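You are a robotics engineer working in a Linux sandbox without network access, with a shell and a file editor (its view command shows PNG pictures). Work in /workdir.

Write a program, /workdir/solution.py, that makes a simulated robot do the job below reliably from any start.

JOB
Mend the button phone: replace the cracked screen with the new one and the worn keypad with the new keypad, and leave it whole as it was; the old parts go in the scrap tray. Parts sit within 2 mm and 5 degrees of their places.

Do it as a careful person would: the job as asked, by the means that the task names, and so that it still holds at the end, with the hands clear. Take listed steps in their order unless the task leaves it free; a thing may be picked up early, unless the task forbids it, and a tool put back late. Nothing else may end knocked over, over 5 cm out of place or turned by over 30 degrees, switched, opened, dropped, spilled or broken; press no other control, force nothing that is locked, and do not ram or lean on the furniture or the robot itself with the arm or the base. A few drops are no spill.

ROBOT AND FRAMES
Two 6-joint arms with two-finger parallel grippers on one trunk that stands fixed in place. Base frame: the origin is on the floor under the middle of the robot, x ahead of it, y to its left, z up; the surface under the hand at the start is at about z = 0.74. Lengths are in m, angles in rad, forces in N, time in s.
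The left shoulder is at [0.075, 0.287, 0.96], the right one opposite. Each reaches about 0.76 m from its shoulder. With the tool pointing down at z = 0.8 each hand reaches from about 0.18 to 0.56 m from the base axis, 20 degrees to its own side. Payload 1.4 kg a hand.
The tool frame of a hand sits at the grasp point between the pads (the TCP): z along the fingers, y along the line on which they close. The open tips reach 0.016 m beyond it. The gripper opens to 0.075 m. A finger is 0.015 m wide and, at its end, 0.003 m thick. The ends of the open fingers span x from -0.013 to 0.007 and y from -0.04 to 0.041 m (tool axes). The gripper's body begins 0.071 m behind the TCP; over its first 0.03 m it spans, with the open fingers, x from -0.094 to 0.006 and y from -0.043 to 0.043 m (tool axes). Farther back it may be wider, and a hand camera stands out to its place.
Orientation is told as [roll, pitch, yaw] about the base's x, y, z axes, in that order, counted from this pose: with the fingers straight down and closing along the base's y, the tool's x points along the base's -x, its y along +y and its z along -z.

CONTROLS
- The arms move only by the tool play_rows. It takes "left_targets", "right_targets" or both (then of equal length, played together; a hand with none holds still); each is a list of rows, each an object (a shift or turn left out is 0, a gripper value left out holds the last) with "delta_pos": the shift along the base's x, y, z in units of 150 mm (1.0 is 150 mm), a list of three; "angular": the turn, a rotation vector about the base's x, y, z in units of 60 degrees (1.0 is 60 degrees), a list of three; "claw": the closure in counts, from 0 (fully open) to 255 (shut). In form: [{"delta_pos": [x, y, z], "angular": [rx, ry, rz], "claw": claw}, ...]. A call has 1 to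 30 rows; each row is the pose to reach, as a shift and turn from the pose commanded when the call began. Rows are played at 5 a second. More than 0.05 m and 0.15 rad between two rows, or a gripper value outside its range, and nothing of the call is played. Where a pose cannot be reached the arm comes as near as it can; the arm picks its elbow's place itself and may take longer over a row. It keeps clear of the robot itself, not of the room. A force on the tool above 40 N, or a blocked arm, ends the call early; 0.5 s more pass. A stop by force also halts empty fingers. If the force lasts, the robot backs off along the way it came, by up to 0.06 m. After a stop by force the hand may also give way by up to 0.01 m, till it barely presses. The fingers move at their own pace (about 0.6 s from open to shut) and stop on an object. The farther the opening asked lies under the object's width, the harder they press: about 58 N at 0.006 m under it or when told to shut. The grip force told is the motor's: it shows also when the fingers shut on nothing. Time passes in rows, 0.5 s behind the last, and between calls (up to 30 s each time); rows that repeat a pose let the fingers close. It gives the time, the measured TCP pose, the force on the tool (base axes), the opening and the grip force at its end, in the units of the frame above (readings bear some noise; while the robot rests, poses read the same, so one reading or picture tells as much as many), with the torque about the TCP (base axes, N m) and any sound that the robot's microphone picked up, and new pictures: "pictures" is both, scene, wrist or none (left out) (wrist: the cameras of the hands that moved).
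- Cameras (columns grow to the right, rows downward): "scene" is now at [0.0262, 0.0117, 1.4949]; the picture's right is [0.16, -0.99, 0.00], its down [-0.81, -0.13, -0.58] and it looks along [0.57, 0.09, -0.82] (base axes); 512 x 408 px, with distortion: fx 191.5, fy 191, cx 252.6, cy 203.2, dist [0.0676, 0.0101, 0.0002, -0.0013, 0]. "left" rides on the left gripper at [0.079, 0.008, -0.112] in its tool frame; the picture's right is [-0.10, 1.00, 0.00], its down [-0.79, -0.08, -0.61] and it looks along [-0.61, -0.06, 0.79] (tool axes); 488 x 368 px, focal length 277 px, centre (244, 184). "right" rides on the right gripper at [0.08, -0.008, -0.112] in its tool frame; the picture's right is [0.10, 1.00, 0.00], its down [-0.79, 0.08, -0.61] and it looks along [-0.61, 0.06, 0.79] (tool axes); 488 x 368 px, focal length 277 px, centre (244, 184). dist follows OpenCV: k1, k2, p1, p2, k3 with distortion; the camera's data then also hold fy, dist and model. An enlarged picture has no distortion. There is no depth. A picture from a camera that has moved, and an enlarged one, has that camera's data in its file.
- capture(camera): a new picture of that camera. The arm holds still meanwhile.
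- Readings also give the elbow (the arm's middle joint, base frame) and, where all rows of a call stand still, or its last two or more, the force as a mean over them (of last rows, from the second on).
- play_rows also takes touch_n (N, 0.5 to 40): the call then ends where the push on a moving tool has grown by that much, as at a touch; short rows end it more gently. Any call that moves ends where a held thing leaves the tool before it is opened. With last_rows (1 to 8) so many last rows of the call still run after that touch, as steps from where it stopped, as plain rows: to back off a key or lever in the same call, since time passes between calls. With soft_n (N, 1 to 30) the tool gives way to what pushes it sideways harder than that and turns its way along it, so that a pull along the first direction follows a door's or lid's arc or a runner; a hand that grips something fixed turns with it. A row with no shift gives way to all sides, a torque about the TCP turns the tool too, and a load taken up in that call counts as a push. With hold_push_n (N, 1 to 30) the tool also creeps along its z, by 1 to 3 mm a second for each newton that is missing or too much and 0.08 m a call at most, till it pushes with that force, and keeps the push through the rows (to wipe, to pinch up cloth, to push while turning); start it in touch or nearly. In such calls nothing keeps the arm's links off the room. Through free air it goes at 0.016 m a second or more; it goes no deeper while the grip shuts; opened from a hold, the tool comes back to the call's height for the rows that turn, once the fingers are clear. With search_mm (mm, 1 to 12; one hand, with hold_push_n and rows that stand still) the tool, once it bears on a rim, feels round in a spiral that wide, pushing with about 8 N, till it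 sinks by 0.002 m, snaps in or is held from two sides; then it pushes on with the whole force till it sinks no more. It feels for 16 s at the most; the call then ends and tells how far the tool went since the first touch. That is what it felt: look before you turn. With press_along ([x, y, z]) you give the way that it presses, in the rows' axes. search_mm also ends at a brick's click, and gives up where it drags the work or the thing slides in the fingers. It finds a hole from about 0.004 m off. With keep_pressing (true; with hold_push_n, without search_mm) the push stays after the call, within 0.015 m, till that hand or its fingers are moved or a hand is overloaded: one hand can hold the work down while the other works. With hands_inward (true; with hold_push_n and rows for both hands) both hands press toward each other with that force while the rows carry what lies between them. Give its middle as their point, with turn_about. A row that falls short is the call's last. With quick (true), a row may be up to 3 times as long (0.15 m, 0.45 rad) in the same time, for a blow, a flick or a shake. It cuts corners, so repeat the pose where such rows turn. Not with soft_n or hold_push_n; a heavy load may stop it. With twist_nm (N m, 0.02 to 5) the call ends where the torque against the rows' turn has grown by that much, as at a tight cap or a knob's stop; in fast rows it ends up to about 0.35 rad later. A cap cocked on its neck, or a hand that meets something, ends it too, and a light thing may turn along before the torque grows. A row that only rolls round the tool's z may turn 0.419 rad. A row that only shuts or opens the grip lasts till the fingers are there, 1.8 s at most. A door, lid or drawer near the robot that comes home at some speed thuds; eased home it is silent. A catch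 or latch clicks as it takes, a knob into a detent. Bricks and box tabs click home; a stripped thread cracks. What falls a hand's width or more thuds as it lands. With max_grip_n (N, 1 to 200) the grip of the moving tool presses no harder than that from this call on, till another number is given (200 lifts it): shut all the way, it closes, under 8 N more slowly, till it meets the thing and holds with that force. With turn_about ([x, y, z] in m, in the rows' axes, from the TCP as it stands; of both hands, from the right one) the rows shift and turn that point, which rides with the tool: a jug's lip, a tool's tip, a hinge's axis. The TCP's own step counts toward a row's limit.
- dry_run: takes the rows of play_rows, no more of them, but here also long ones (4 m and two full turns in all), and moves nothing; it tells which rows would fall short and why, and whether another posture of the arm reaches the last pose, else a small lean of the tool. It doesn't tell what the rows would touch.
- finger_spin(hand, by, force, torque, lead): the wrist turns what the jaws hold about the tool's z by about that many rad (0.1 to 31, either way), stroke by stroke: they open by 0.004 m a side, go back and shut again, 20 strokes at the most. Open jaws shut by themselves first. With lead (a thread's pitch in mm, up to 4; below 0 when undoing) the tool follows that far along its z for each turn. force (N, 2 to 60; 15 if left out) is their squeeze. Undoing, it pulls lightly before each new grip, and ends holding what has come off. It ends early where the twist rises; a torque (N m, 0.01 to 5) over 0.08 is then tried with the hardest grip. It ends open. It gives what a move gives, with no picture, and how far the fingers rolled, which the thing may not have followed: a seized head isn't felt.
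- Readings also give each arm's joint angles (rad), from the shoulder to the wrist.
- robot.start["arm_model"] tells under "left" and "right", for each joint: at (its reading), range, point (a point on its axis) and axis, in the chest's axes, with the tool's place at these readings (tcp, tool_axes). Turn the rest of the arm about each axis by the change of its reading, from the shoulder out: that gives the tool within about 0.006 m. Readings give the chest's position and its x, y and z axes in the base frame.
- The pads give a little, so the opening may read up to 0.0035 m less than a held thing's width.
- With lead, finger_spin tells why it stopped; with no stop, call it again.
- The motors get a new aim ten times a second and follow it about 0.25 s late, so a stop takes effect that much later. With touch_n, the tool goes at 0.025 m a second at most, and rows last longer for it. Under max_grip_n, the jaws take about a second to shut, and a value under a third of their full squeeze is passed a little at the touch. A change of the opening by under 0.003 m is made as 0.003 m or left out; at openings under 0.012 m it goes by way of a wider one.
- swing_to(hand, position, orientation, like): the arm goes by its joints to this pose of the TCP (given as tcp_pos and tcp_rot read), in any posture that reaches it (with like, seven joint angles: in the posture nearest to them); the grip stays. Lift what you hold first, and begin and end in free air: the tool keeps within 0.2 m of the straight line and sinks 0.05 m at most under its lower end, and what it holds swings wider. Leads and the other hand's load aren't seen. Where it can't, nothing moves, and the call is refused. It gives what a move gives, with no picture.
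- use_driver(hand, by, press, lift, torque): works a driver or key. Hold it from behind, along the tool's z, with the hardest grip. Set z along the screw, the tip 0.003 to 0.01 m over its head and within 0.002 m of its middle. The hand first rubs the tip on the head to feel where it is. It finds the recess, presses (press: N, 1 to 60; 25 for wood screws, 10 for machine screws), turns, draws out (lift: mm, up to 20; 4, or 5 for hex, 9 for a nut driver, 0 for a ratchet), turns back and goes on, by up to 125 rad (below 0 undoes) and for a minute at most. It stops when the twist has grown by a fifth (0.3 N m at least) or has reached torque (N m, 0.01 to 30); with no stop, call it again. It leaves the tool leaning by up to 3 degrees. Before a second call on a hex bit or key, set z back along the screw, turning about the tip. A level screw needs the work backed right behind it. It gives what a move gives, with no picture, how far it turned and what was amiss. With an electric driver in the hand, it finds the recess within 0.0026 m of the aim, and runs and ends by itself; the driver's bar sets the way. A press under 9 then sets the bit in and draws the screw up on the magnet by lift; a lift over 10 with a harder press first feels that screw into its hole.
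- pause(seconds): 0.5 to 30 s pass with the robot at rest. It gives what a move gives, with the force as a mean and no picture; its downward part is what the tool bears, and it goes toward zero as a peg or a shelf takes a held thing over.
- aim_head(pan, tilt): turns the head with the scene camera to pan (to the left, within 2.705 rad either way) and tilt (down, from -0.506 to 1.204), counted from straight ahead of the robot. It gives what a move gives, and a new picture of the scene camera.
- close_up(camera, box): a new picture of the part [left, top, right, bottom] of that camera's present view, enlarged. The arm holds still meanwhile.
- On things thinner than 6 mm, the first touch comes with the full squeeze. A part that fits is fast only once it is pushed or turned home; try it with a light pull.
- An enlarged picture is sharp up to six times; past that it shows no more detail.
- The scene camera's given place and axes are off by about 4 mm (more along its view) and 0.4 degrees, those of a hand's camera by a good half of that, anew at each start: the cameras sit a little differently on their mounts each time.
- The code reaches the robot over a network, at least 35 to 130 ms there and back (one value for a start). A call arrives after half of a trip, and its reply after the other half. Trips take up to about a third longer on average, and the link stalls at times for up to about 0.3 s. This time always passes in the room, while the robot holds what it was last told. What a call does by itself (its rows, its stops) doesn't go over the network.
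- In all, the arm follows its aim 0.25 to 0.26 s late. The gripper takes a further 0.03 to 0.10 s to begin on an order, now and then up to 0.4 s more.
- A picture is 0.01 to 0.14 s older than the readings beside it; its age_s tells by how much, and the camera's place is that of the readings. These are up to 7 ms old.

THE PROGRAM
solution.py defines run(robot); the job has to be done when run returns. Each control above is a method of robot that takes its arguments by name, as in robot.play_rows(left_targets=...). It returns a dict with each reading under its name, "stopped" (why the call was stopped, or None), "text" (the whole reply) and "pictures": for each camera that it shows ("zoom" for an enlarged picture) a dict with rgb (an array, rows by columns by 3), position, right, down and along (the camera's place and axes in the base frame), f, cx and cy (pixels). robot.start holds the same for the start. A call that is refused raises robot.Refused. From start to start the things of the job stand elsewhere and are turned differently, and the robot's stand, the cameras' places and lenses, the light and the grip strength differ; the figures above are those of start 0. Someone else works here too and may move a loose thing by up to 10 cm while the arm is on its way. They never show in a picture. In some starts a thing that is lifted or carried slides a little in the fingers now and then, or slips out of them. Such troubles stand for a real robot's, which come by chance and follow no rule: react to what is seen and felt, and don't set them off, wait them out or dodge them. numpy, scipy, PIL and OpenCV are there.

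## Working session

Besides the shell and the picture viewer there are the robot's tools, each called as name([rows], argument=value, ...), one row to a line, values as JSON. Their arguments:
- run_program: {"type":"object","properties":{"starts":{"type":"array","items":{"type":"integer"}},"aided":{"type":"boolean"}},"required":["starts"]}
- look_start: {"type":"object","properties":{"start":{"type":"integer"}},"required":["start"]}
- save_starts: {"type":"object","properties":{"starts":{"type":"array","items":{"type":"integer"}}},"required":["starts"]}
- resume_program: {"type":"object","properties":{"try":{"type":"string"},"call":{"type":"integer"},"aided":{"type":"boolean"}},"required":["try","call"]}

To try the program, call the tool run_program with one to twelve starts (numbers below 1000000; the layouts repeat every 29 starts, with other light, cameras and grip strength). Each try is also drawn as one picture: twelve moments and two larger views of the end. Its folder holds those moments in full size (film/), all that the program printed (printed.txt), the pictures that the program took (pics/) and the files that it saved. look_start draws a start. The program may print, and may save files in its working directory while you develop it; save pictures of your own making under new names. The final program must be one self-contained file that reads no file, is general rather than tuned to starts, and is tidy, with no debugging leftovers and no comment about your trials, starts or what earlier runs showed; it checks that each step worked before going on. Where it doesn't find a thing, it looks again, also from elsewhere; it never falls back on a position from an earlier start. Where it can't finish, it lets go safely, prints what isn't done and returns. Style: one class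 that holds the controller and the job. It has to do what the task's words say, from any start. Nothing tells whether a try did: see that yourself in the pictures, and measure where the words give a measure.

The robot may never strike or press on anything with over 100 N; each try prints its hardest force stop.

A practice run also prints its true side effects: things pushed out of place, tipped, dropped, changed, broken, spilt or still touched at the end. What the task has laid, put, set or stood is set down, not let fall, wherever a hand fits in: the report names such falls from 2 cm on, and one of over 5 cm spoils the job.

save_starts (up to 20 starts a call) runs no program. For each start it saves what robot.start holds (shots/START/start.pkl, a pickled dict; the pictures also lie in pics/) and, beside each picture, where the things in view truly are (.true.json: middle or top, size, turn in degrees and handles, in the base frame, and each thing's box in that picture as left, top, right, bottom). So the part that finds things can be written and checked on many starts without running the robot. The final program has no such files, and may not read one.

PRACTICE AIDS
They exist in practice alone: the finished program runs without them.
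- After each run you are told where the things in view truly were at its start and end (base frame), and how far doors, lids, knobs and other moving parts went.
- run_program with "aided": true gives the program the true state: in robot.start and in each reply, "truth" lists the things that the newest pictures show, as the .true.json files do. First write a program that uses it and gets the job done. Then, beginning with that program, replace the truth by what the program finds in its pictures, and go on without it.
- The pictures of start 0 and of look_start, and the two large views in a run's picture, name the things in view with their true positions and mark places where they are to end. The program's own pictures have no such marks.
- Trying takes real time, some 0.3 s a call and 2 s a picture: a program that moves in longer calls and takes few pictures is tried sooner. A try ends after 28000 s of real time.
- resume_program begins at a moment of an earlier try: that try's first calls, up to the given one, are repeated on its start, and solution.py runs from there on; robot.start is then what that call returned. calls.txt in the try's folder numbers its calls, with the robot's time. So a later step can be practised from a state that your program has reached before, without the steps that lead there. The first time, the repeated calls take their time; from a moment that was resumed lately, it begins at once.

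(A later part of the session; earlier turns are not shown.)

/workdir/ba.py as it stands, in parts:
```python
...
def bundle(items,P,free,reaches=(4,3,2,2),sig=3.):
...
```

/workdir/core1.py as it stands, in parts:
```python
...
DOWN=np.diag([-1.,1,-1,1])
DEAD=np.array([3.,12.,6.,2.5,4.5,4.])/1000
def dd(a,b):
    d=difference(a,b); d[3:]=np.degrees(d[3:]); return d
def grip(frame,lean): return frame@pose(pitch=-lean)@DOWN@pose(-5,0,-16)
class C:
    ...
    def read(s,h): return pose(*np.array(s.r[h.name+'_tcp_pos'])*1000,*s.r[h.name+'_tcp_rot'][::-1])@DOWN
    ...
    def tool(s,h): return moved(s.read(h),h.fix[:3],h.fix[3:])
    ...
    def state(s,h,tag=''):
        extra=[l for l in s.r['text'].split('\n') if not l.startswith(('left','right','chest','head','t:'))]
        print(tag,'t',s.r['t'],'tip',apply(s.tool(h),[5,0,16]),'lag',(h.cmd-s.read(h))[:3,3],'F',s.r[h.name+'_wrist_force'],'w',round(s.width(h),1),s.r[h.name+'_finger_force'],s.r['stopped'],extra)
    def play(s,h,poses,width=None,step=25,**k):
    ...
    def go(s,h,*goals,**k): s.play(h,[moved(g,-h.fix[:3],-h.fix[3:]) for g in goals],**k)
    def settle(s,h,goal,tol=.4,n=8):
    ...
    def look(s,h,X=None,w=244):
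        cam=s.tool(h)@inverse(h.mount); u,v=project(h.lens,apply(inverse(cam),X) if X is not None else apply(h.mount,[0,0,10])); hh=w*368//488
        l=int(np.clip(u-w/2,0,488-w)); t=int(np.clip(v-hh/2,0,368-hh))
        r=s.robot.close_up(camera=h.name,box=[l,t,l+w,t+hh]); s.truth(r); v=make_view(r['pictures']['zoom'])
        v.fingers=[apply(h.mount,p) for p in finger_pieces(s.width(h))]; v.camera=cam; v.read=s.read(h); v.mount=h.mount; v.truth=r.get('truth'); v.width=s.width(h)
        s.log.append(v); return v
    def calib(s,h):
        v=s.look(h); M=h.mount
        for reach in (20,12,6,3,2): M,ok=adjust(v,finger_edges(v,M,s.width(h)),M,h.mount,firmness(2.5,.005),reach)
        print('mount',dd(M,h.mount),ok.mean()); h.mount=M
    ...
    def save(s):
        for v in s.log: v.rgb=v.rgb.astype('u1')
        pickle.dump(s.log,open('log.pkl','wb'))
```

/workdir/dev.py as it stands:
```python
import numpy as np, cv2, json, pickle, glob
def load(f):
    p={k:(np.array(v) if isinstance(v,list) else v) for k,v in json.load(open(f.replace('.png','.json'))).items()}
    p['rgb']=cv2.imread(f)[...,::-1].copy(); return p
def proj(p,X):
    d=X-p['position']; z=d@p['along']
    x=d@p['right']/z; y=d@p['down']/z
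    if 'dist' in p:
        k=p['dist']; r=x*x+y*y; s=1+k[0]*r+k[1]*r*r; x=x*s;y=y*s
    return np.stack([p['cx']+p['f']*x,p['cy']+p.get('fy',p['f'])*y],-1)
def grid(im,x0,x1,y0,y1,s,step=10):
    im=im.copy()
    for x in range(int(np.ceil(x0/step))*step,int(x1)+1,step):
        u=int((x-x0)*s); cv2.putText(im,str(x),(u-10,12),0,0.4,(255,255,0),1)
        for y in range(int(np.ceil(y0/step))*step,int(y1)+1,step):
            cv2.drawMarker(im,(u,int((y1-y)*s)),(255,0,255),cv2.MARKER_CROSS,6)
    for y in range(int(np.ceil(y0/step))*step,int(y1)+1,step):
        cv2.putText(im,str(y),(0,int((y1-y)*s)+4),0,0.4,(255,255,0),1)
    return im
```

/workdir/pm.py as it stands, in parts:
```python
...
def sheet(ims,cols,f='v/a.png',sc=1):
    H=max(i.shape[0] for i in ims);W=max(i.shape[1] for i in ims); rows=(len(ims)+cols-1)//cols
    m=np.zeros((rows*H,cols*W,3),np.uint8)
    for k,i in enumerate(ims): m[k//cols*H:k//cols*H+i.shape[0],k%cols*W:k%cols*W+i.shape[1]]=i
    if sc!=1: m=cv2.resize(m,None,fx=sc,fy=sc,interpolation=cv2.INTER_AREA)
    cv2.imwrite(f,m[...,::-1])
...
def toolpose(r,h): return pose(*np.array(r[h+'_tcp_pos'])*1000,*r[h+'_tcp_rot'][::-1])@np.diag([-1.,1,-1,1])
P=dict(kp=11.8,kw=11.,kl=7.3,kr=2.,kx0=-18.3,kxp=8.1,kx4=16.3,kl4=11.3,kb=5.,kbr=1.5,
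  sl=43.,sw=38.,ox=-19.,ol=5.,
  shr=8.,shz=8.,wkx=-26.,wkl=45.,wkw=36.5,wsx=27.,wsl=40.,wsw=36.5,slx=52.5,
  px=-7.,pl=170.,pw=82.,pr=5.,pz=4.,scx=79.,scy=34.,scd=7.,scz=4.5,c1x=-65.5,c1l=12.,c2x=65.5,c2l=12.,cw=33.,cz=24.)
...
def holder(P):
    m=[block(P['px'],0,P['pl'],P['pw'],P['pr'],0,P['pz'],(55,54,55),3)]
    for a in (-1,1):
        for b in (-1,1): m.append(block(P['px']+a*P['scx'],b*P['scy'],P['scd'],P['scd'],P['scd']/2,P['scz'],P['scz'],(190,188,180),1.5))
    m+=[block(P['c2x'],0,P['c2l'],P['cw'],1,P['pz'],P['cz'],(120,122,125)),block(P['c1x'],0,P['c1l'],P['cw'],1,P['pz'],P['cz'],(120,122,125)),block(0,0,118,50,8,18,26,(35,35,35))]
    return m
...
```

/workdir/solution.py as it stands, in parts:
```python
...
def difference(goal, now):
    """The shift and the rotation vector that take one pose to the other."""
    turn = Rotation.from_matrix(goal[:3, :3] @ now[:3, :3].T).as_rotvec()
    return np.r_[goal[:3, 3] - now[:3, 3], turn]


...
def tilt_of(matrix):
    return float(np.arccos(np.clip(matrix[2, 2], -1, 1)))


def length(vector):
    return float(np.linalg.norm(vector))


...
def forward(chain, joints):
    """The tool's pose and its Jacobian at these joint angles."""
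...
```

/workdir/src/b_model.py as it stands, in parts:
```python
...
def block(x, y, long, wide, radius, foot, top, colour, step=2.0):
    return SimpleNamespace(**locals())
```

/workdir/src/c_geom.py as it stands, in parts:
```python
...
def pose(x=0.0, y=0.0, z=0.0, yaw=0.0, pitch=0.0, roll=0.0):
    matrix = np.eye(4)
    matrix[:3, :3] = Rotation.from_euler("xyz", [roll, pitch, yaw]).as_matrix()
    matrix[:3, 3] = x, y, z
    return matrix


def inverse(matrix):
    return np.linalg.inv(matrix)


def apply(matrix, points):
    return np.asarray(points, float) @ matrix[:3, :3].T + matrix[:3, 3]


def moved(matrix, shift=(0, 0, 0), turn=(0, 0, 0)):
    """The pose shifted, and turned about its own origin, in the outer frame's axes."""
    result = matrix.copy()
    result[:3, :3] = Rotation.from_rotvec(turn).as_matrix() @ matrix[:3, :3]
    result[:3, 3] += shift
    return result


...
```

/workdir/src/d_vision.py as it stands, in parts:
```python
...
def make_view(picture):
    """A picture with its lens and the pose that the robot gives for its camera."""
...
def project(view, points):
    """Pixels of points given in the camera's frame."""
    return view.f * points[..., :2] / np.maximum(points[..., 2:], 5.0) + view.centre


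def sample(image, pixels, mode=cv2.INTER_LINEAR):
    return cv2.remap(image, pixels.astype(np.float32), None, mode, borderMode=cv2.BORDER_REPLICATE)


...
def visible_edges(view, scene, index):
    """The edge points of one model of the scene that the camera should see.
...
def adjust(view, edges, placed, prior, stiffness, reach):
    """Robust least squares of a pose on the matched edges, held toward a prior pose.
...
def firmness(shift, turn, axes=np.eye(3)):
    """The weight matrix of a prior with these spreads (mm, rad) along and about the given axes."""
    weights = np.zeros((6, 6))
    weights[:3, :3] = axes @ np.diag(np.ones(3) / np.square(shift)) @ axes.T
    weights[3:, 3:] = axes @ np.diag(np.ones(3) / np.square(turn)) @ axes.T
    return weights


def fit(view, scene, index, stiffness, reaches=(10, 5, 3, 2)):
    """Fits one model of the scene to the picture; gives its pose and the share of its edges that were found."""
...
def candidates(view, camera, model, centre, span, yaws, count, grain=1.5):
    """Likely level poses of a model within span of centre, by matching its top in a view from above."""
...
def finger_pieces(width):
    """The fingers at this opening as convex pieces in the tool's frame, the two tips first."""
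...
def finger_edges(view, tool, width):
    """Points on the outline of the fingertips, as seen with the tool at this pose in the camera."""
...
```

View /workdir/v/a.png

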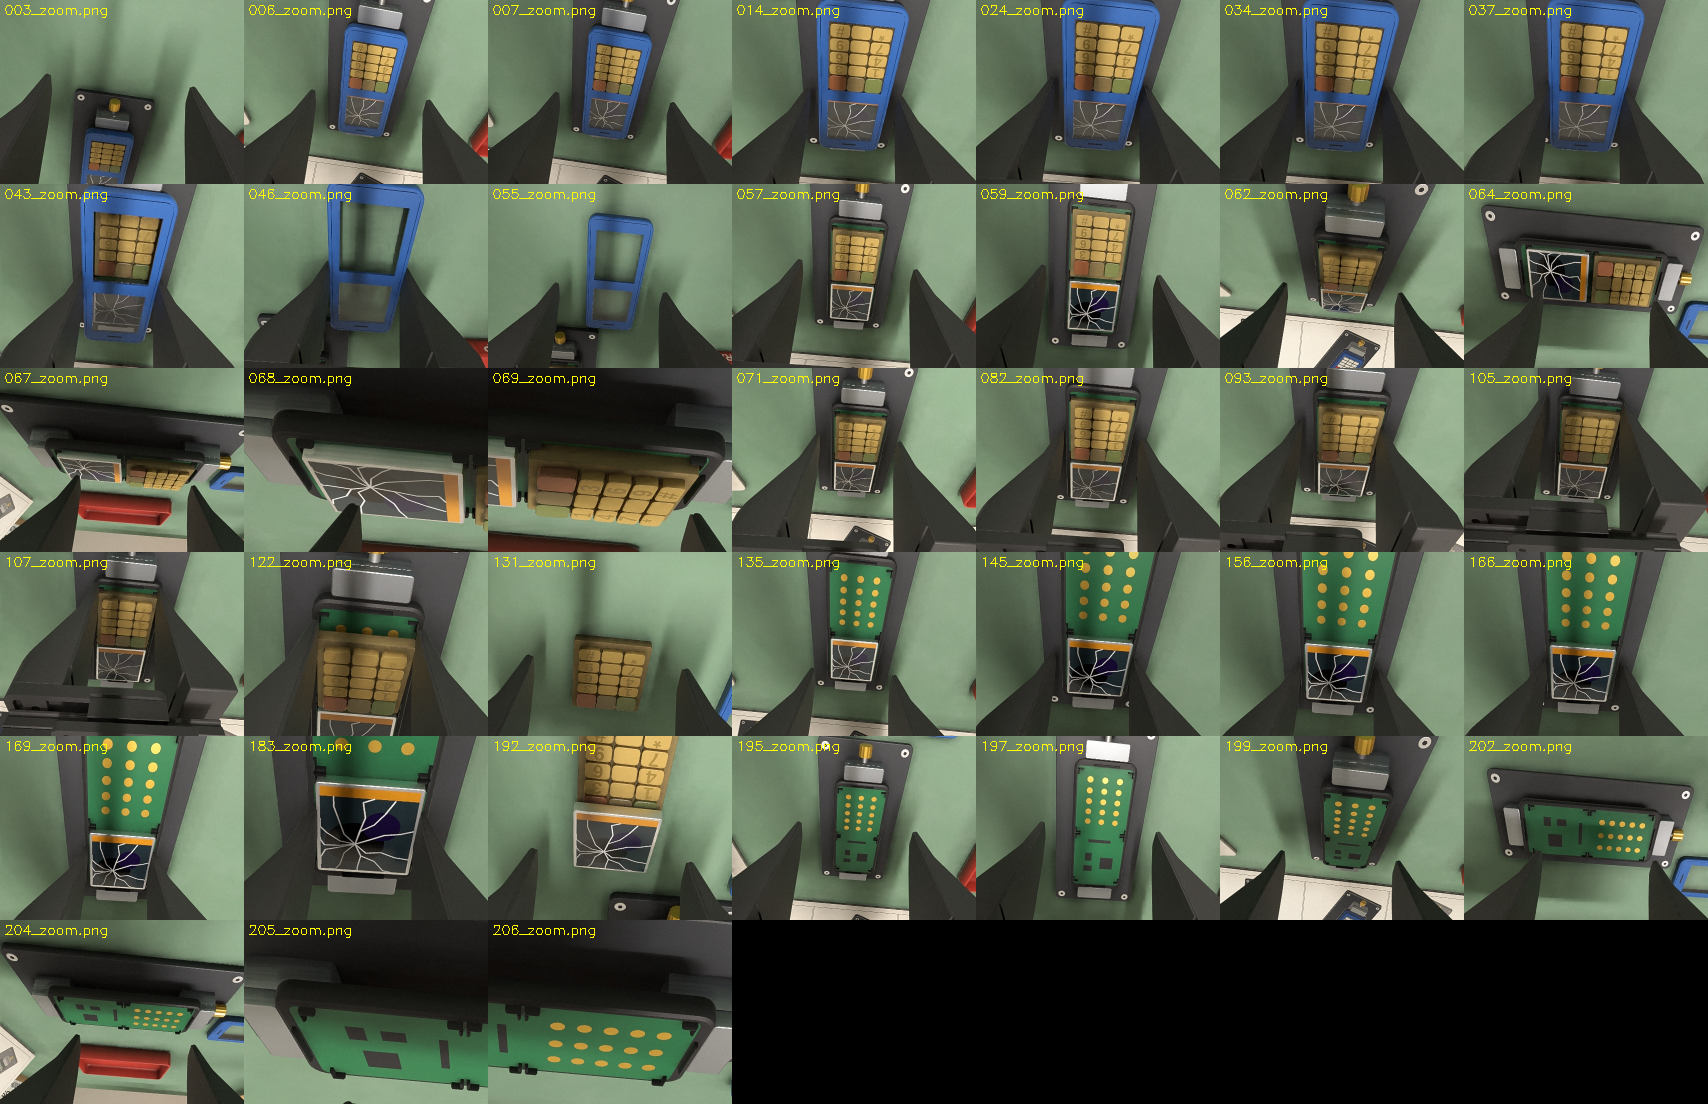

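```bash
cd /workdir; d=runs/007_start4; sed -n '51,140p' $d/printed.txt | cut -c1-150 | awk 'NR%1==0' | head -75; python3 - <<'EOF'
from pm import *
ims=[cv2.resize((255*(load(f'runs/007_start4/pics/{n:03d}_zoom.png')['rgb']/255.)**.55).astype('u1'),None,fx=1.5,fy=1.5,interpolation=cv2.INTER_CUBIC) for n in (68,205,206,183)]
sheet(ims,2)
EOF
```

```text
    settle [-0.09 -0.61  0.37] [-0.03  0.36  0.73] [ -18.28  114.98 -187.79  136.04  -36.81  -22.65]
  fix 0.84 [-0.48  1.55 -0.14 -0.18 -0.04  0.3 ]
  err [-0.48  1.96 -0.41 -0.06 -0.3   0.04]
    settle [  0.48  -1.96 -10.39] [ 0.08  0.29 -0.04] [ -17.73  113.94 -187.33  136.41  -34.31  -27.06]
    settle [15.78  1.84 20.11] [-0.95  0.3  -0.34] [ -22.22  135.5  -128.59  120.44  -20.73  -26.71]
    settle [15.48  2.64 19.01] [ 0.38 -2.31 -0.3 ] [ -26.62  116.15 -183.43  154.74   11.82  -26.77]
    settle [-14.82   5.34 -43.19] [0.42 5.32 0.37] [ -18.56   96.25 -178.5   129.32  -28.06  -20.46]
    settle [10.48  1.14  1.51] [-0.72  2.07  0.28] [  -4.73  162.57 -122.38   96.64  -30.93   -8.71]
    settle [9.18 0.94 1.41] [ 0.12 -0.91  0.03] [  -8.85  177.43 -158.19  101.99  -27.33  -13.6 ]
    settle [8.08 1.44 1.41] [ 0.64 -1.81 -0.11] [ -12.18  173.   -159.91   74.72    4.3   -15.06]
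    settle [6.98 0.84 1.41] [ 0.54 -1.74 -0.81] [ -12.86  169.28 -163.45  -21.04   15.76   -3.74]
  fix 0.97 [ 2.15 -1.6  -0.39 -0.05  0.51 -0.33]
    settle [ 4.23  5.73 -1.39] [0.14 3.79 0.94] [ -20.6    82.09 -148.29  109.76  -16.1   -12.31]
    settle [-3.57  1.43 -9.59] [0.13 2.06 0.55] [ -20.07  119.6  -171.38  127.82  -32.48  -19.75]
    settle [0.33 1.73 0.21] [0.3  0.16 0.29] [ -19.19  123.68 -179.37  132.35  -38.64  -22.9 ]
    settle [-14.37  -1.97   4.91] [-0.94  3.33  0.02] [ -15.14  113.88 -179.31   64.2   -47.69  -17.45]
    settle [-28.27 -21.17 -43.59] [-4.37  9.05 -0.36] [ -13.89   92.58 -174.13  133.18  -38.88   -8.61]
    settle [29.33  8.83 -0.89] [ 1.22 -2.54  0.35] [ -21.22  156.73 -114.89  138.96   -0.9   -21.87]
    settle [26.23  8.03 -0.89] [ 1.29 -5.52 -0.07] [ -20.84  165.44 -141.42   58.94   11.74  -20.8 ]
    settle [24.83  6.93 -0.39] [ 0.91 -5.15 -0.09] [ -20.54  166.06 -160.75  -79.89   29.81    5.28]
  fix 0.69 [-3.37  1.1   2.21  0.49  0.2   0.62]
  err [-27.51  -5.44   2.4   -0.74   5.01   0.84]
closed t 99.2 tip [ 412.64 -130.68  769.81] lag [ 69.46   5.41 -34.96] F [-10.2, -2.6, 17.7] w 40.0 19.2 None []
  fix 0.86 [-0.79  0.64 -0.02 -0.09 -0.2   0.09]
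pull t 100.3 tip [ 411.9  -130.07  770.08] lag [ 69.46   5.41 -30.26] F [-8.9, -1.4, 15.5] w 40.0 19.4 None []
pull t 101.2 tip [ 412.   -130.07  770.28] lag [ 69.36   5.41 -25.46] F [-8.7, -1.9, 13.0] w 40.0 19.4 None []
pull t 102.1 tip [ 412.   -129.97  770.58] lag [ 69.36   5.31 -20.76] F [-8.3, -1.5, 10.4] w 40.0 18.9 None []
pull t 103.1 tip [ 412.   -129.97  770.78] lag [ 69.36   5.31 -15.96] F [-8.2, -0.6, 9.7] w 40.0 19.0 None []
pull t 104.0 tip [ 412.   -129.97  771.08] lag [ 69.36   5.31 -11.26] F [-8.0, -1.2, 7.5] w 40.0 19.3 None []
pull t 105.0 tip [ 412.1  -130.07  771.48] lag [69.26  5.41 -6.66] F [-7.8, -0.9, 4.8] w 40.0 19.4 None []
pull t 105.9 tip [ 412.1  -130.09  771.68] lag [69.26  5.41 -1.86] F [-7.3, -0.6, 2.7] w 40.0 19.2 None []
pull t 106.8 tip [ 412.14 -130.09  771.97] lag [69.26  5.41  2.84] F [-7.3, 0.3, 1.1] w 40.0 19.0 None []
pull t 107.8 tip [ 412.24 -130.13  772.17] lag [69.16  5.41  7.64] F [-7.8, 0.3, 0.7] w 40.0 18.9 None []
pull t 108.7 tip [ 412.5  -130.16  773.28] lag [68.86  5.41 11.54] F [-7.6, -0.3, -0.3] w 40.0 19.7 None []
pull t 109.7 tip [ 412.99 -130.07  775.88] lag [68.36  5.31 13.94] F [-7.9, 0.7, -0.8] w 40.0 18.6 None []
pull t 110.6 tip [ 414.14 -130.19  781.77] lag [67.26  5.41 13.04] F [-6.8, 0.2, -0.5] w 40.0 19.0 None []
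{'name': 'worn keypad', 'centre': [0.445, -0.13, 0.776], 'size': [0.041, 0.05, 0.009], 'yaw': -90.0, 'tilt': 12, 'foot_top_z': [0.766, 0.785]}
down t 114.3 tip [ 266.87 -169.99  753.89] lag [ 9.3   0.1  -8.08] F [-1.1, -0.2, 1.2] w 40.0 19.1 None []
down t 115.1 tip [ 266.87 -169.99  753.79] lag [  9.3    0.1  -13.98] F [0.9, 0.7, 0.9] w 40.0 19.3 None []
down t 115.8 tip [ 266.97 -169.96  753.79] lag [  9.2    0.1  -19.98] F [0.0, 0.4, 2.2] w 40.0 18.9 None []
down t 116.6 tip [ 266.97 -169.96  753.79] lag [  9.2    0.1  -25.98] F [-0.1, 0.8, 1.6] w 40.0 19.1 None []
{'name': 'worn keypad', 'centre': [0.303, -0.172, 0.744], 'size': [0.041, 0.05, 0.009], 'yaw': -91.0, 'tilt': 0, 'foot_top_z': [0.74, 0.749]}
  fix 0.89 [-1.36  0.29 -1.07 -0.47 -1.36 -0.61]
    settle [ 32.46  -0.49 -46.11] [0.98 5.9  0.95] [ -21.6   151.35 -163.26   83.53  -38.39  -22.19]
    settle [7.76 3.71 3.89] [-0.71  0.33  0.44] [ -15.72  201.8  -276.13  155.45  -28.61  -24.65]
    settle [ 3.36 -0.09  1.09] [ 1.68  0.26 -1.13] [ -11.36  208.93 -293.03  159.82  -25.6   -16.46]
    settle [ 1.36 -2.29  0.99] [0.36 0.03 0.27] [ -18.35  209.17 -297.24  162.35  -32.44   -8.55]
    settle [0.26 0.51 0.99] [-0.18 -0.22  0.7 ] [ -15.43  207.51 -299.1   163.09  -28.92  -18.14]
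    settle [-0.14  0.51 -0.81] [-0.18 -0.28  0.47] [ -15.28  206.02 -292.92  155.88  -33.    -24.65]
    settle [10.06  2.21 14.09] [-3.39  0.56  0.38] [  -2.05  271.41 -181.76  148.77   11.95  -20.54]
    settle [10.56  1.31 12.19] [ 0.67 -1.37  0.52] [  -2.88  275.77 -242.84  179.25    7.94  -11.04]
  fix 0.5 [ 2.45 -1.41  0.96  0.93  0.56 -0.15]
  err [ -7.31  -2.72 -10.53  -0.08   2.68  -0.76]
    settle [ 7.31  2.72 -0.27] [-0.05 -2.69  0.71] [  -7.02  258.16 -260.34  173.27   -6.25  -24.21]
    settle [ 10.21   2.52 -19.57] [ 0.36  3.77 -0.94] [ -10.83  137.13 -186.56  103.41  -24.61  -17.94]
    settle [ 3.91 -0.98 -6.27] [0.02 1.26 0.3 ] [ -17.78  188.41 -257.42  143.44  -33.41   -8.72]
    settle [ 1.31 -0.08 -1.37] [-0.05  0.06  0.42] [ -18.27  198.67 -271.57  148.56  -33.57  -16.49]
    settle [4.01 1.52 1.53] [-0.46  3.82  0.23] [ -22.61  282.16 -158.85  135.13  -11.14  -23.18]
    settle [3.51 1.22 2.03] [0.51 0.78 0.05] [ -27.05  309.95 -219.46  177.68  -24.43  -27.57]
    settle [3.31 1.22 1.83] [ 0.33 -0.42 -0.19] [ -28.17  313.89 -235.36  180.89  -27.23  -25.23]
    settle [1.01 0.32 2.23] [ 0.17 -0.12  0.83] [ -27.    309.37 -236.51   -2.25  -27.52  -10.99]
  fix 1.0 [ 2.06  2.25  2.05 -0.83  0.64  0.44]
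    settle [-1.05 -1.94 -0.02] [ 0.6  -0.9   0.21] [ -25.    310.03 -246.61    9.05  -24.18  -21.39]
    settle [  8.45   6.06 -19.32] [-1.18  3.24  0.41] [ -18.14  130.84 -176.23   99.65  -23.23  -21.83]
    settle [ 5.25 -4.74 -7.82] [-0.31  1.17 -1.07] [ -12.17  180.95 -238.37  132.7   -25.47  -16.76]
    settle [ 3.65 -2.74 -3.62] [ 0.12 -0.24  0.4 ] [ -19.75  193.53 -247.95  125.07  -27.37  -11.72]
    settle [ 2.05 -2.64 -3.32] [-0.44 -0.14  0.42] [ -23.03  204.27 -255.47   -4.69  -20.23  -22.91]
    settle [ 1.95 -1.94 -3.22] [-0.44 -0.14  0.42] [ -24.89  215.5  -264.35   -6.77   10.42  -32.69]
    settle [8.05 0.46 0.58] [-0.54  2.79 -0.2 ] [ -30.37  291.02 -141.21  102.98    8.11  -34.4 ]
    settle [ 5.15 -0.14 -0.32] [-0.31  0.08 -0.26] [ -32.71  317.01 -190.15  129.05    1.74  -32.57]
  fix 0.98 [ 1.07  1.83  0.84  0.28 -0.32  0.1 ]
  err [-3.47  2.06  0.46  0.05  0.57 -0.8 ]
closed t 166.6 tip [ 487.6  -130.84  767.9 ] lag [-29.03 -24.07 -93.83] F [-0.7, 2.1, 24.4] w 42.5 17.0 None []
  fix 1.0 [-0.05 -0.63 -0.4   0.32  0.06 -0.1 ]
pull t 167.6 tip [ 487.53 -131.38  767.71] lag [-29.03 -24.07 -89.03] F [0.6, 2.7, 23.3] w 42.5 17.3 None []
```

View /workdir/v/a.png

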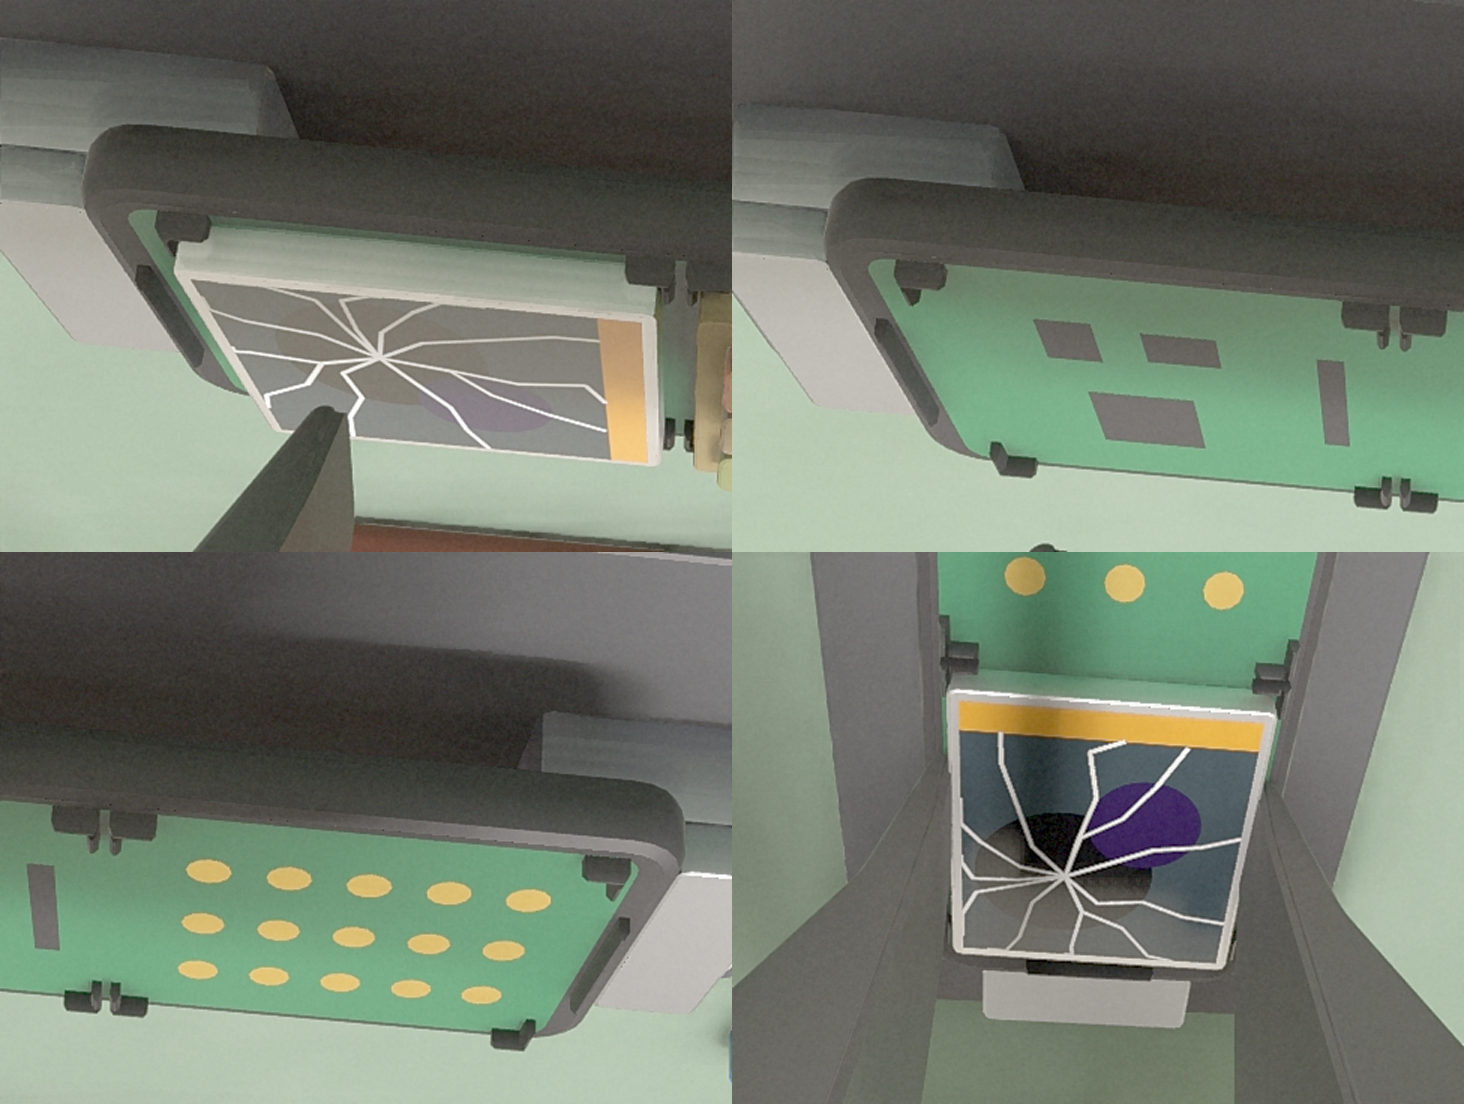

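```bash
cd /workdir; cat > t5.py <<'EOF'
from pm import *
log=pickle.load(open('runs/007_start4/log.pkl','rb'))
for v in log: v.rgb=v.rgb.astype('f4')
hold=holder(P); hold[-1].step=0; Ph=pose(470,-130,740)
def ortho(v,T,z,x0,x1,y0,y1,s):
    x,y=np.meshgrid(np.arange(x0,x1,1/s),np.arange(y1,y0,-1/s))
    im=sample(v.rgb,project(v,apply(T,np.stack([x,y,x*0+z],-1))),cv2.INTER_CUBIC)
    return grid((255*(np.clip(im,0,255)/255)**.6).astype('u1'),x0,x1,y0,y1,s,5)
ims=[]
for i in (32,34):
    v=log[i]; Tc,sc=fit(v,[(hold,inverse(v.camera)@Ph)],0,firmness(3,.03),(14,10,6,4,3,2)); print(sc)
    ims.append(ortho(v,Tc,26,-78,78,-28,28,9))
sheet(ims,1)
EOF
python3 t5.py
```

```text
0.8560885608856088
0.9032258064516129
```

View /workdir/v/a.png

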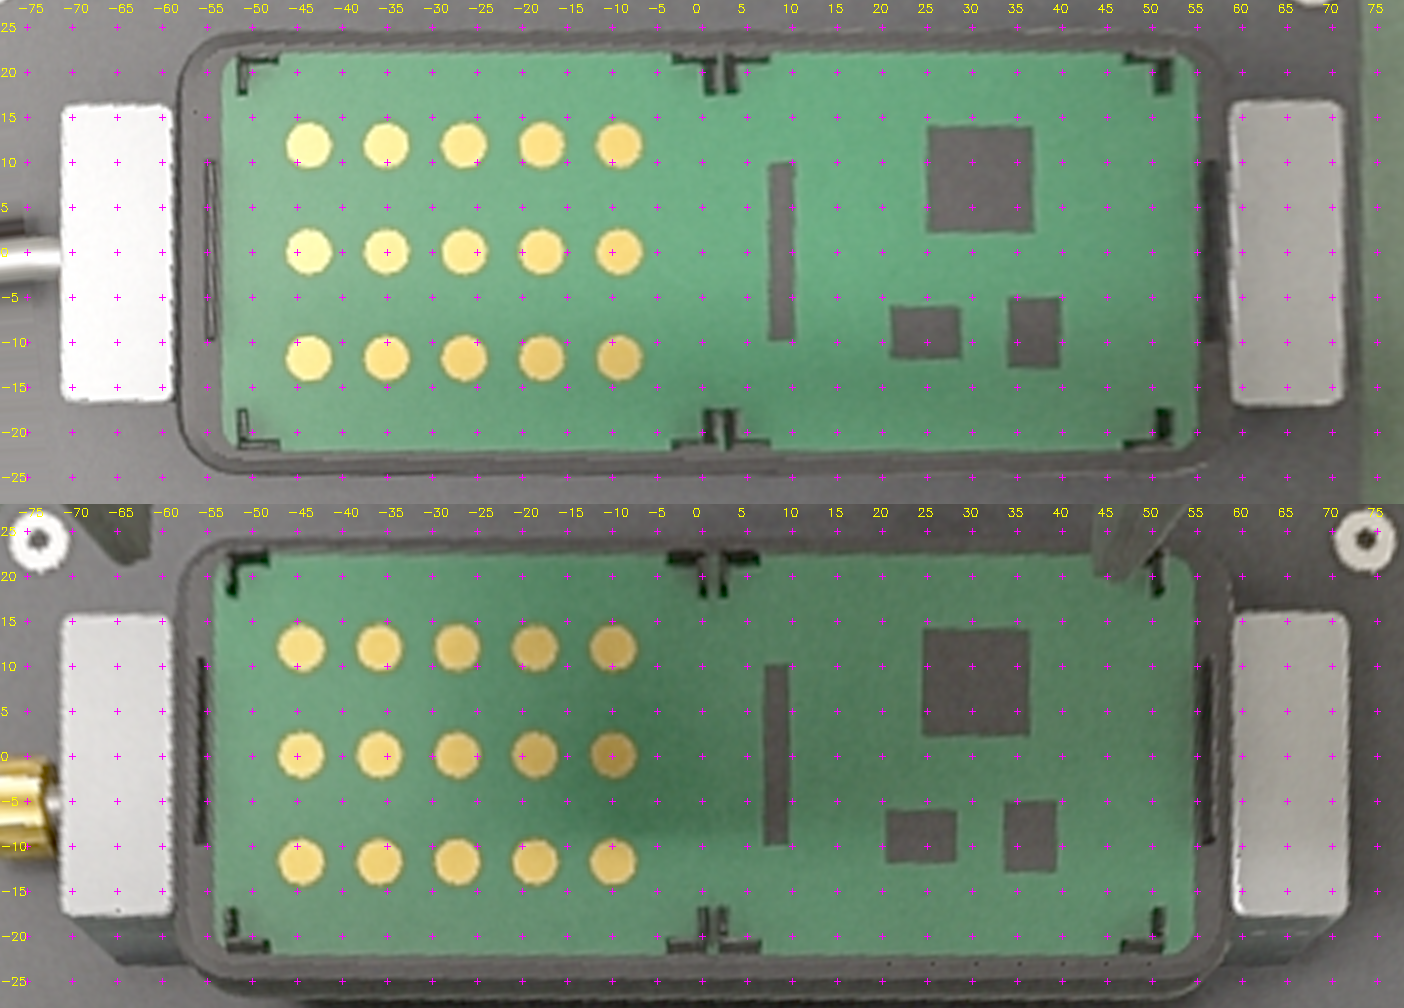

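```bash
cd /workdir; cat > pm2.py <<'EOF'
from ba import *
P.update(dict(dx0=-44.7,dxp=8.6,dyp=11.8,dd=5.,bl=108.,bw=44.,br=3.5,cx=65.3,cl=12.5,cw=33.5,cz=24.,px=0,shl=118.,shw=50.,sh0=0.,sht=8.,kz=9.,kbl=50.,kbw=41.,sz=5.,sbl=46.,sbw=41.,brz=28.3,bry=21.6,sdx=0,kdx=0,sdy=0,kdy=0))
import os
if os.path.exists('P2.json'): P.update(json.load(open('P2.json')))
def holder(P):
    m=[block(0,0,P['pl'],P['pw'],P['pr'],0,P['pz'],(58,56,57),3)]
    for a in (-1,1):
        for b in (-1,1): m.append(block(a*P['scx'],b*P['scy'],P['scd'],P['scd'],P['scd']/2,P['scz'],P['scz'],(190,188,180),1.5))
    m+=[block(P['cx'],0,P['cl'],P['cw'],1,P['cz'],P['cz'],(120,122,125)),block(0,0,118,50,7.5,20,26,(45,44,44),0),block(-P['cx'],0,P['cl'],P['cw'],1,P['cz'],P['cz'],(120,122,125)),
        block(0,0,P['bl'],P['bw'],P['br'],26,26,(45,115,70))]
    m+=[block(P['dx0']+i*P['dxp'],j*P['dyp'],P['dd'],P['dd'],P['dd']/2,26,26,(205,165,65),2.5) for i in range(5) for j in (-1,0,1)]
    m+=[block(x,y,l,w,0,26,26,(50,48,46)) for x,y,l,w in ((8,0,3,20),(30,8,12,12),(24,-9,8,6),(36,-9,6,8))]
    for x,s in ((-52.1,1),(0.1,-1),(1.9,1),(50.1,-1)):
        for j in (-1,1): m+=[block(x+s*1.8,j*P['bry'],4.8,1.2,0,26,P['brz'],(30,30,30),0),block(x,j*(P['bry']-1.8),1.2,4.8,0,26,P['brz'],(30,30,30),0)]
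    return m
def keypad(P,worn=False):
    base,key,top=((115,90,50),(165,130,65),[(150,85,55),(115,90,55),(110,110,50)]) if worn else ((135,135,132),(200,198,190),[(180,52,45),(58,58,60),(45,135,65)])
    m=[block(0,0,P['kbl'],P['kbw'],P['kbr'],0,P['kb'],base)]
    for j in (-1,0,1): m.append(block(P['kx4'],j*P['kp'],P['kl4'],P['kw'],P['kr'],P['kb'],P['kz'],top[j+1]))
    for i in (3,2,1,0):
        for j in (-1,0,1): m.append(block(P['kx0']+i*P['kxp'],j*P['kp'],P['kl'],P['kw'],P['kr'],P['kb'],P['kz'],key))
    return m
def screen(P):
    z=P['sz']
    return [block(0,0,P['sbl'],P['sbw'],1,0,z,(195,190,180),1.5),block(0,0,P['sl'],P['sw'],0,z,z,(48,54,54),1.),block(-P['sl']/2+P['ol']/2,0,P['ol'],P['sw'],0,z,z,(190,125,40),1.)]
def shell(P):
    z=P['shz']
    return [block(0,0,P['shl'],P['shw'],P['shr'],P['sh0'],P['sht'],(48,85,145)),block(P['wkx'],0,P['wkl'],P['wkw'],0,z,z,(90,90,60)),block(P['wsx'],0,P['wsl'],P['wsw'],0,z,z,(70,75,60)),block(P['slx'],0,1.6,12,.8,z,z,(30,30,30))]
def put(m,x,y,z):
    for b in m: b.x+=x;b.y+=y;b.foot+=z;b.top+=z
    return m
def whole(P): return holder(P)+put(shell(P),0,0,26)
def both(P): return holder(P)+put(screen(P),26+P['sdx'],P['sdy'],26)+put(keypad(P,True),-26+P['kdx'],P['kdy'],26)
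EOF
cat > t6.py <<'EOF'
from pm2 import *
log=pickle.load(open('runs/007_start4/log.pkl','rb'))
for v in log: v.rgb=v.rgb.astype('f4')
Ph=pose(470,-130,740); items=[]
for fn,idx in ((holder,(31,32,33,34,35)),(whole,(2,3)),(both,(10,11,12,13,14))):
    for i in idx:
        v=log[i]; Tc,sc=fit(v,[(fn(P),inverse(v.camera)@Ph)],0,firmness(3,.03),(14,10,6,4,3,2)); print(i,round(sc,2),end='; '); items.append([v,fn,Tc])
d='runs/005_start9/pics/'
st=pickle.load(open('shots/9/start.pkl','rb')); M=inverse(make_view(st['pictures']['right']).camera)@toolpose(st,'right')
v=make_view(load(d+'097_zoom.png')); M0=M
for reach in (20,12,6,3,2): M,ok=adjust(v,finger_edges(v,M,74.5),M,M0,firmness(2.5,.005),reach)
for ns,fn0,fn,c,yaw in (([3,6,8,11,14],keypad,keypad,[328,-206,753],-.05),([16,18,21,23,26],screen,screen,[412,-210,753],-.05),([28,30,33,35,37,40],shell,whole,[470,-80,766],0)):
    for n in ns:
        model=fn0(P)
        v=make_view(load(d+f'{n:03d}_zoom.png')); v.fingers=[apply(M,p) for p in finger_pieces(74.9)]
        cam=moved(v.camera@M0,(0,1,2),np.radians([0,-1.7,-1.6]))@inverse(M)
        (T,s),=candidates(v,cam,model,np.array(c),(25,25),yaw+np.radians(np.arange(-3,4,1)),1,.5)
        Tc,sc=fit(v,[(model,inverse(cam)@T)],0,firmness(3,.02),(5,3,2))
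        items.append([v,fn,Tc@pose(z=-26) if fn is whole else Tc])
bundle(items[:5],P,'dx0 dxp dyp dd bl bw br cx cl cw cz pl pw pr pz scx scy scd scz'.split(),(3,2))
bundle([i for i in items if i[1] is whole],P,'shl shw sh0 sht shr shz wkx wkl wkw wsx wsl wsw slx'.split(),(3,2))
bundle([i for i in items if i[1] in (both,keypad,screen)],P,'kp kw kl kr kx0 kxp kx4 kl4 kb kbr kz kbl kbw sl sw ol sz sbl sbw sdx sdy kdx kdy'.split(),(3,2))
json.dump(P,open('P2.json','w')); pickle.dump([(v,fn.__name__,T) for v,fn,T in items],open('items.pkl','wb'))
print([round(fit(v,[(fn(P),T)],0,firmness(3,.02),(2,))[1],2) for v,fn,T in items])
EOF
time python3 t6.py
```

```text
31 0.92; 32 0.91; 33 0.17; 34 0.91; 35 0.23; 2 0.92; 3 0.97; 10 0.81; 11 0.84; 12 0.82; 13 0.82; 14 0.74; med 0.129 {'dx0': -44.57, 'dxp': 8.62, 'dyp': 11.83, 'dd': 4.84, 'bl': 108.61, 'bw': 44.27, 'br': 3.51, 'cx': 65.86, 'cl': 12.61, 'cw': 33.73, 'cz': 23.64, 'pl': 176.19, 'pw': 83.91, 'pr': 4.61, 'pz': 5.51, 'scx': 81.32, 'scy': 35.14, 'scd': 7.12, 'scz': 6.35}
med 0.152 {'shl': 118.4, 'shw': 50.13, 'sh0': -0.1, 'sht': 6.96, 'shr': 7.13, 'shz': 7.62, 'wkx': -26.1, 'wkl': 45.61, 'wkw': 36.47, 'wsx': 26.59, 'wsl': 40.09, 'wsw': 36.55, 'slx': 52.0}
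med 0.167 {'kp': 11.84, 'kw': 11.11, 'kl': 7.38, 'kr': 2.01, 'kx0': -18.39, 'kxp': 8.13, 'kx4': 15.8, 'kl4': 12.3, 'kb': 5.18, 'kbr': 1.44, 'kz': 8.55, 'kbl': 50.07, 'kbw': 40.82, 'sl': 43.02, 'sw': 38.0, 'ol': 4.33, 'sz': 5.37, 'sbl': 45.77, 'sbw': 40.71, 'sdx': -0.13, 'sdy': -0.23, 'kdx': -0.14, 'kdy': 0.01}
[0.99, 0.97, 0.18, 1.0, 0.26, 0.98, 0.97, 0.87, 0.89, 0.92, 0.91, 0.79, 0.86, 0.97, 0.77, 0.6, 0.73, 0.84, 0.74, 0.99, 0.95, 0.92, 0.98, 0.98, 0.99, 0.98, 0.94, 0.98]
real	0m11.984s
user	0m17.411s
sys	0m0.389s
```

```bash
cd /workdir; cat >> src/d_vision.py <<'EOF'


def slide_search(view, scene, index, reach):
    """Slides a model across the picture, up to reach pixels, to where its edges answer best."""
    placed = scene[index][1]
    edges = visible_edges(view, scene, index)
    if len(edges.points) < 25:
        return placed, 0.0
    some = slice(None, None, len(edges.points) // 300 + 1)
    pixels, normals = project(view, apply(placed, edges.points[some]))[:, None], edges.normals[some, None]
    steps = np.arange(-reach, reach + 1, 2.0)
    shifts = np.stack(np.meshgrid(steps, steps), -1).reshape(-1, 2)
    smooth = cv2.GaussianBlur(view.rgb, (0, 0), 1.2)
    inner, outer = sample(smooth, pixels + shifts - 2 * normals), sample(smooth, pixels + shifts + 2 * normals)
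    answers = np.einsum("nkc,nc->nk", outer - inner, edges.change[some]) / ((outer + inner)[..., 1] / 2 + 25)
    answers = np.tanh(np.maximum(answers, -0.05) / 0.5).mean(axis=0)
    shift = shifts[answers.argmax()] * np.median(apply(placed, edges.points)[:, 2]) / view.f
    return moved(placed, (*shift, 0)), float(answers.max())


def track(view, scene, index, shift, turn, good):
    """Fits a model that may lie off its pose by about shift (mm) and turn (rad), searching wider until it is good."""
    model, prior = scene[index]
    stiffness = firmness(shift, turn)
    reach = int(np.clip(2 * shift * view.f / prior[2, 3], 8, 44))

    def scene_with(placed):
        return scene[:index] + [(model, placed)] + scene[index + 1:]

    def refined(placed):
        return fit(view, scene_with(placed), index, stiffness, (6, 4, 3, 2))

    best = refined(slide_search(view, scene, index, reach)[0])
    if best[1] < good:
        ray = prior[:3, 3] / length(prior[:3, 3])
        guesses = [moved(prior, 1.5 * shift * depth * ray) @ pose(yaw=turn * yaw, pitch=1.2 * turn * pitch)
                   for depth in (-1, 0, 1) for yaw in (-1, 0, 1) for pitch in (-1, 0, 1)]
        slid = sorted((slide_search(view, scene_with(guess), index, reach) for guess in guesses), key=lambda s: -s[1])
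        best = max([best, refined(prior)] + [refined(placed) for placed, _ in slid[:3]], key=lambda f: f[1])
    return best
EOF
cat > t7.py <<'EOF'
from pm2 import *
import time
items=[[v,globals()[n],T] for v,n,T in pickle.load(open('items.pkl','rb'))]
for k in (2,4):
    v=items[k][0]; t=time.time(); items[k][2],sc=track(v,[(holder(P),inverse(v.camera)@pose(470,-130,740))],0,6,.04,.7); print(sc,time.time()-t,dd(pose(470,-130,740)@inverse(items[k][2])@v.mount,v.camera@v.mount))
P.update(dxp=8.6,dyp=11.8,bl=108,bw=44,scx=81,scy=35,shl=118,kp=11.8)
bundle(items[:5],P,'dx0 dd br cx cl cw cz pl pw pr pz scd scz'.split(),(3,2,2))
bundle([i for i in items if i[1] is whole],P,'shl shw sh0 sht shr shz wkx wkl wkw wsx wsl wsw slx'.split(),(3,2))
bundle([i for i in items if i[1] in (both,keypad,screen)],P,'kw kl kr kx0 kxp kx4 kl4 kb kbr kz kbl kbw sl sw ol sz sbl sbw sdx sdy kdx kdy'.split(),(3,2))
json.dump(P,open('P2.json','w')); pickle.dump([(v,fn.__name__,T) for v,fn,T in items],open('items.pkl','wb'))
print([round(fit(v,[(fn(P),T)],0,firmness(3,.02),(2,))[1],2) for v,fn,T in items])
for h in ('left','right'):
    E=[]
    for s in range(29):
        st=pickle.load(open(f'shots/{s}/start.pkl','rb')); v=make_view(st['pictures'][h]); M=M0=inverse(v.camera)@toolpose(st,h)
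        for reach in (14,8,4,2,2): M,ok=adjust(v,finger_edges(v,M,75),M,M0,firmness(2.5,.005),reach)
        E.append(np.r_[(inverse(M0)@M)[:3,3],ok.mean()])
    E=np.array(E); print(h,E.mean(0),E.std(0),E.min(0),E.max(0))
EOF
python3 t7.py
cat > exp.py <<'EOF'
def run(robot):
    s=C(robot)
    try: job(s)
    finally: s.save()
def job(s):
    h=s.H['right']; l=s.H['left']; c=np.array(s.T['front shell']['centre'])*1000; Ph=pose(c[0],c[1],740); lean=.18 if c[0]<500 else .62
    s.go(l,pose(280,330,980)@DOWN)
    s.go(h,grip(pose(300,-130,850),0)); s.calib(h)
    s.go(h,grip(Ph@pose(-15,0,70),lean))
    def fixon(X=c):
        v=s.look(h,X,305); Tc,sc=track(v,[(whole(P),inverse(v.camera)@Ph)],0,6,.04,.8); h.fix=difference(Ph@inverse(Tc)@h.mount,s.read(h)); return sc
    fixon()
    for j in range(6):
        out=[]
        for a in (3,5,7,10,14,19,25):
            for sg in (1,-1):
                T0=s.read(h); q=s.q(h); J=forward(h.chain,q)[1]; e=np.eye(6)[j]*sg/1000
                big=forward(h.chain,q+e*a)[0]
                s.play(h,[big,big,forward(h.chain,q+e*max(a-DEAD[j]*1000,0))[0]])
                d=difference(s.read(h),T0); W=np.array([1,1,1,100,100,100]); m=(W*J[:,j])@(W*d)/length(W*J[:,j])**2
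                out.append((1000*m,length((d-m*J[:,j])[:3])))
        out=np.array(out); print(j,'+',out[::2,0].round(1),'-',out[1::2,0].round(1),'side',out[:,1].mean().round(2))
    for le in ((.05,.18,.35,.6) if lean<.5 else (.62,)):
        s.go(h,grip(Ph@pose(20,0,42),le),width=30); s.settle(h,grip(Ph@pose(20,0,38),le),n=1)
        q=s.q(h); J=forward(h.chain,q)[1]; q=q+np.linalg.solve(J,[0,0,-4,0,0,0])
        for F in (4,8,16):
            s.play(h,[forward(h.chain,q+J[2]*-F/1000/np.array([80,80,80,10,10,10]))[0]]*3,step=6)
            sc=fixon(); s.state(h,f'lean {le} {tilt_of(s.tool(h)@DOWN):.3f} F {F} sc {sc:.2f} {apply(s.tool(h),[[5,15,16],[5,-15,16]])[:,2]}')
        s.go(h,grip(Ph@pose(20,0,50),le))
    s.go(h,grip(Ph@pose(0,0,90),lean)); s.go(h,grip(Ph@pose(0,200,90),0)); s.state(h,'far')
    s.r=s.robot.swing_to(hand='right',position=s.r['right_tcp_pos'],orientation=s.r['right_tcp_rot']); s.state(h,'swing'); h.cmd=s.read(h)
    s.go(h,grip(Ph@pose(-100,0,90),0)); s.state(h,'back')
EOF
cat > mk.sh <<'EOF'
(cat src/{a_head,b_model,c_geom,d_vision,e_kin}.py; echo "P=$(cat P2.json)"; sed -n '/^def holder/,$p' pm2.py; cat core1.py exp.py) > solution.py
EOF
sed -i "s/^            print('    settle'.*//" core1.py; bash mk.sh; python3 -c "import solution"
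```

```text
0.940754039497307 0.07855558395385742 [-2.15 -4.21 -3.93 -1.6   0.48 -1.21]
0.9626168224299065 0.0699307918548584 [ 0.78 -2.22 -6.34  0.1  -1.21 -1.04]
med 0.124 {'dx0': -44.38, 'dd': 4.83, 'br': 3.19, 'cx': 65.55, 'cl': 12.51, 'cw': 33.72, 'cz': 23.67, 'pl': 175.22, 'pw': 83.39, 'pr': 4.67, 'pz': 5.82, 'scd': 7.12, 'scz': 6.54}
med 0.159 {'shl': 117.84, 'shw': 49.88, 'sh0': -0.09, 'sht': 7.01, 'shr': 7.08, 'shz': 7.64, 'wkx': -25.99, 'wkl': 45.41, 'wkw': 36.3, 'wsx': 26.47, 'wsl': 39.93, 'wsw': 36.4, 'slx': 51.77}
med 0.172 {'kw': 11.05, 'kl': 7.35, 'kr': 2.0, 'kx0': -18.3, 'kxp': 8.1, 'kx4': 15.76, 'kl4': 12.25, 'kb': 5.17, 'kbr': 1.36, 'kz': 8.48, 'kbl': 49.84, 'kbw': 40.64, 'sl': 42.84, 'sw': 37.85, 'ol': 4.31, 'sz': 5.37, 'sbl': 45.56, 'sbw': 40.53, 'sdx': -0.23, 'sdy': -0.23, 'kdx': -0.03, 'kdy': 0.02}
[0.99, 0.97, 0.94, 0.99, 0.97, 0.98, 0.97, 0.88, 0.89, 0.93, 0.91, 0.79, 0.85, 0.97, 0.76, 0.61, 0.72, 0.83, 0.74, 0.99, 0.94, 0.92, 0.98, 0.98, 0.99, 0.97, 0.95, 0.98]
left [ 0.78  0.23 -0.82  0.89] [1.97 1.75 1.98 0.07] [-3.27 -2.83 -4.26  0.72] [3.84 5.44 3.48 0.99]
right [ 0.52 -0.23 -0.93  0.93] [1.91 2.04 2.55 0.05] [-2.95 -5.39 -8.66  0.81] [5.13 3.75 3.54 0.99]
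```

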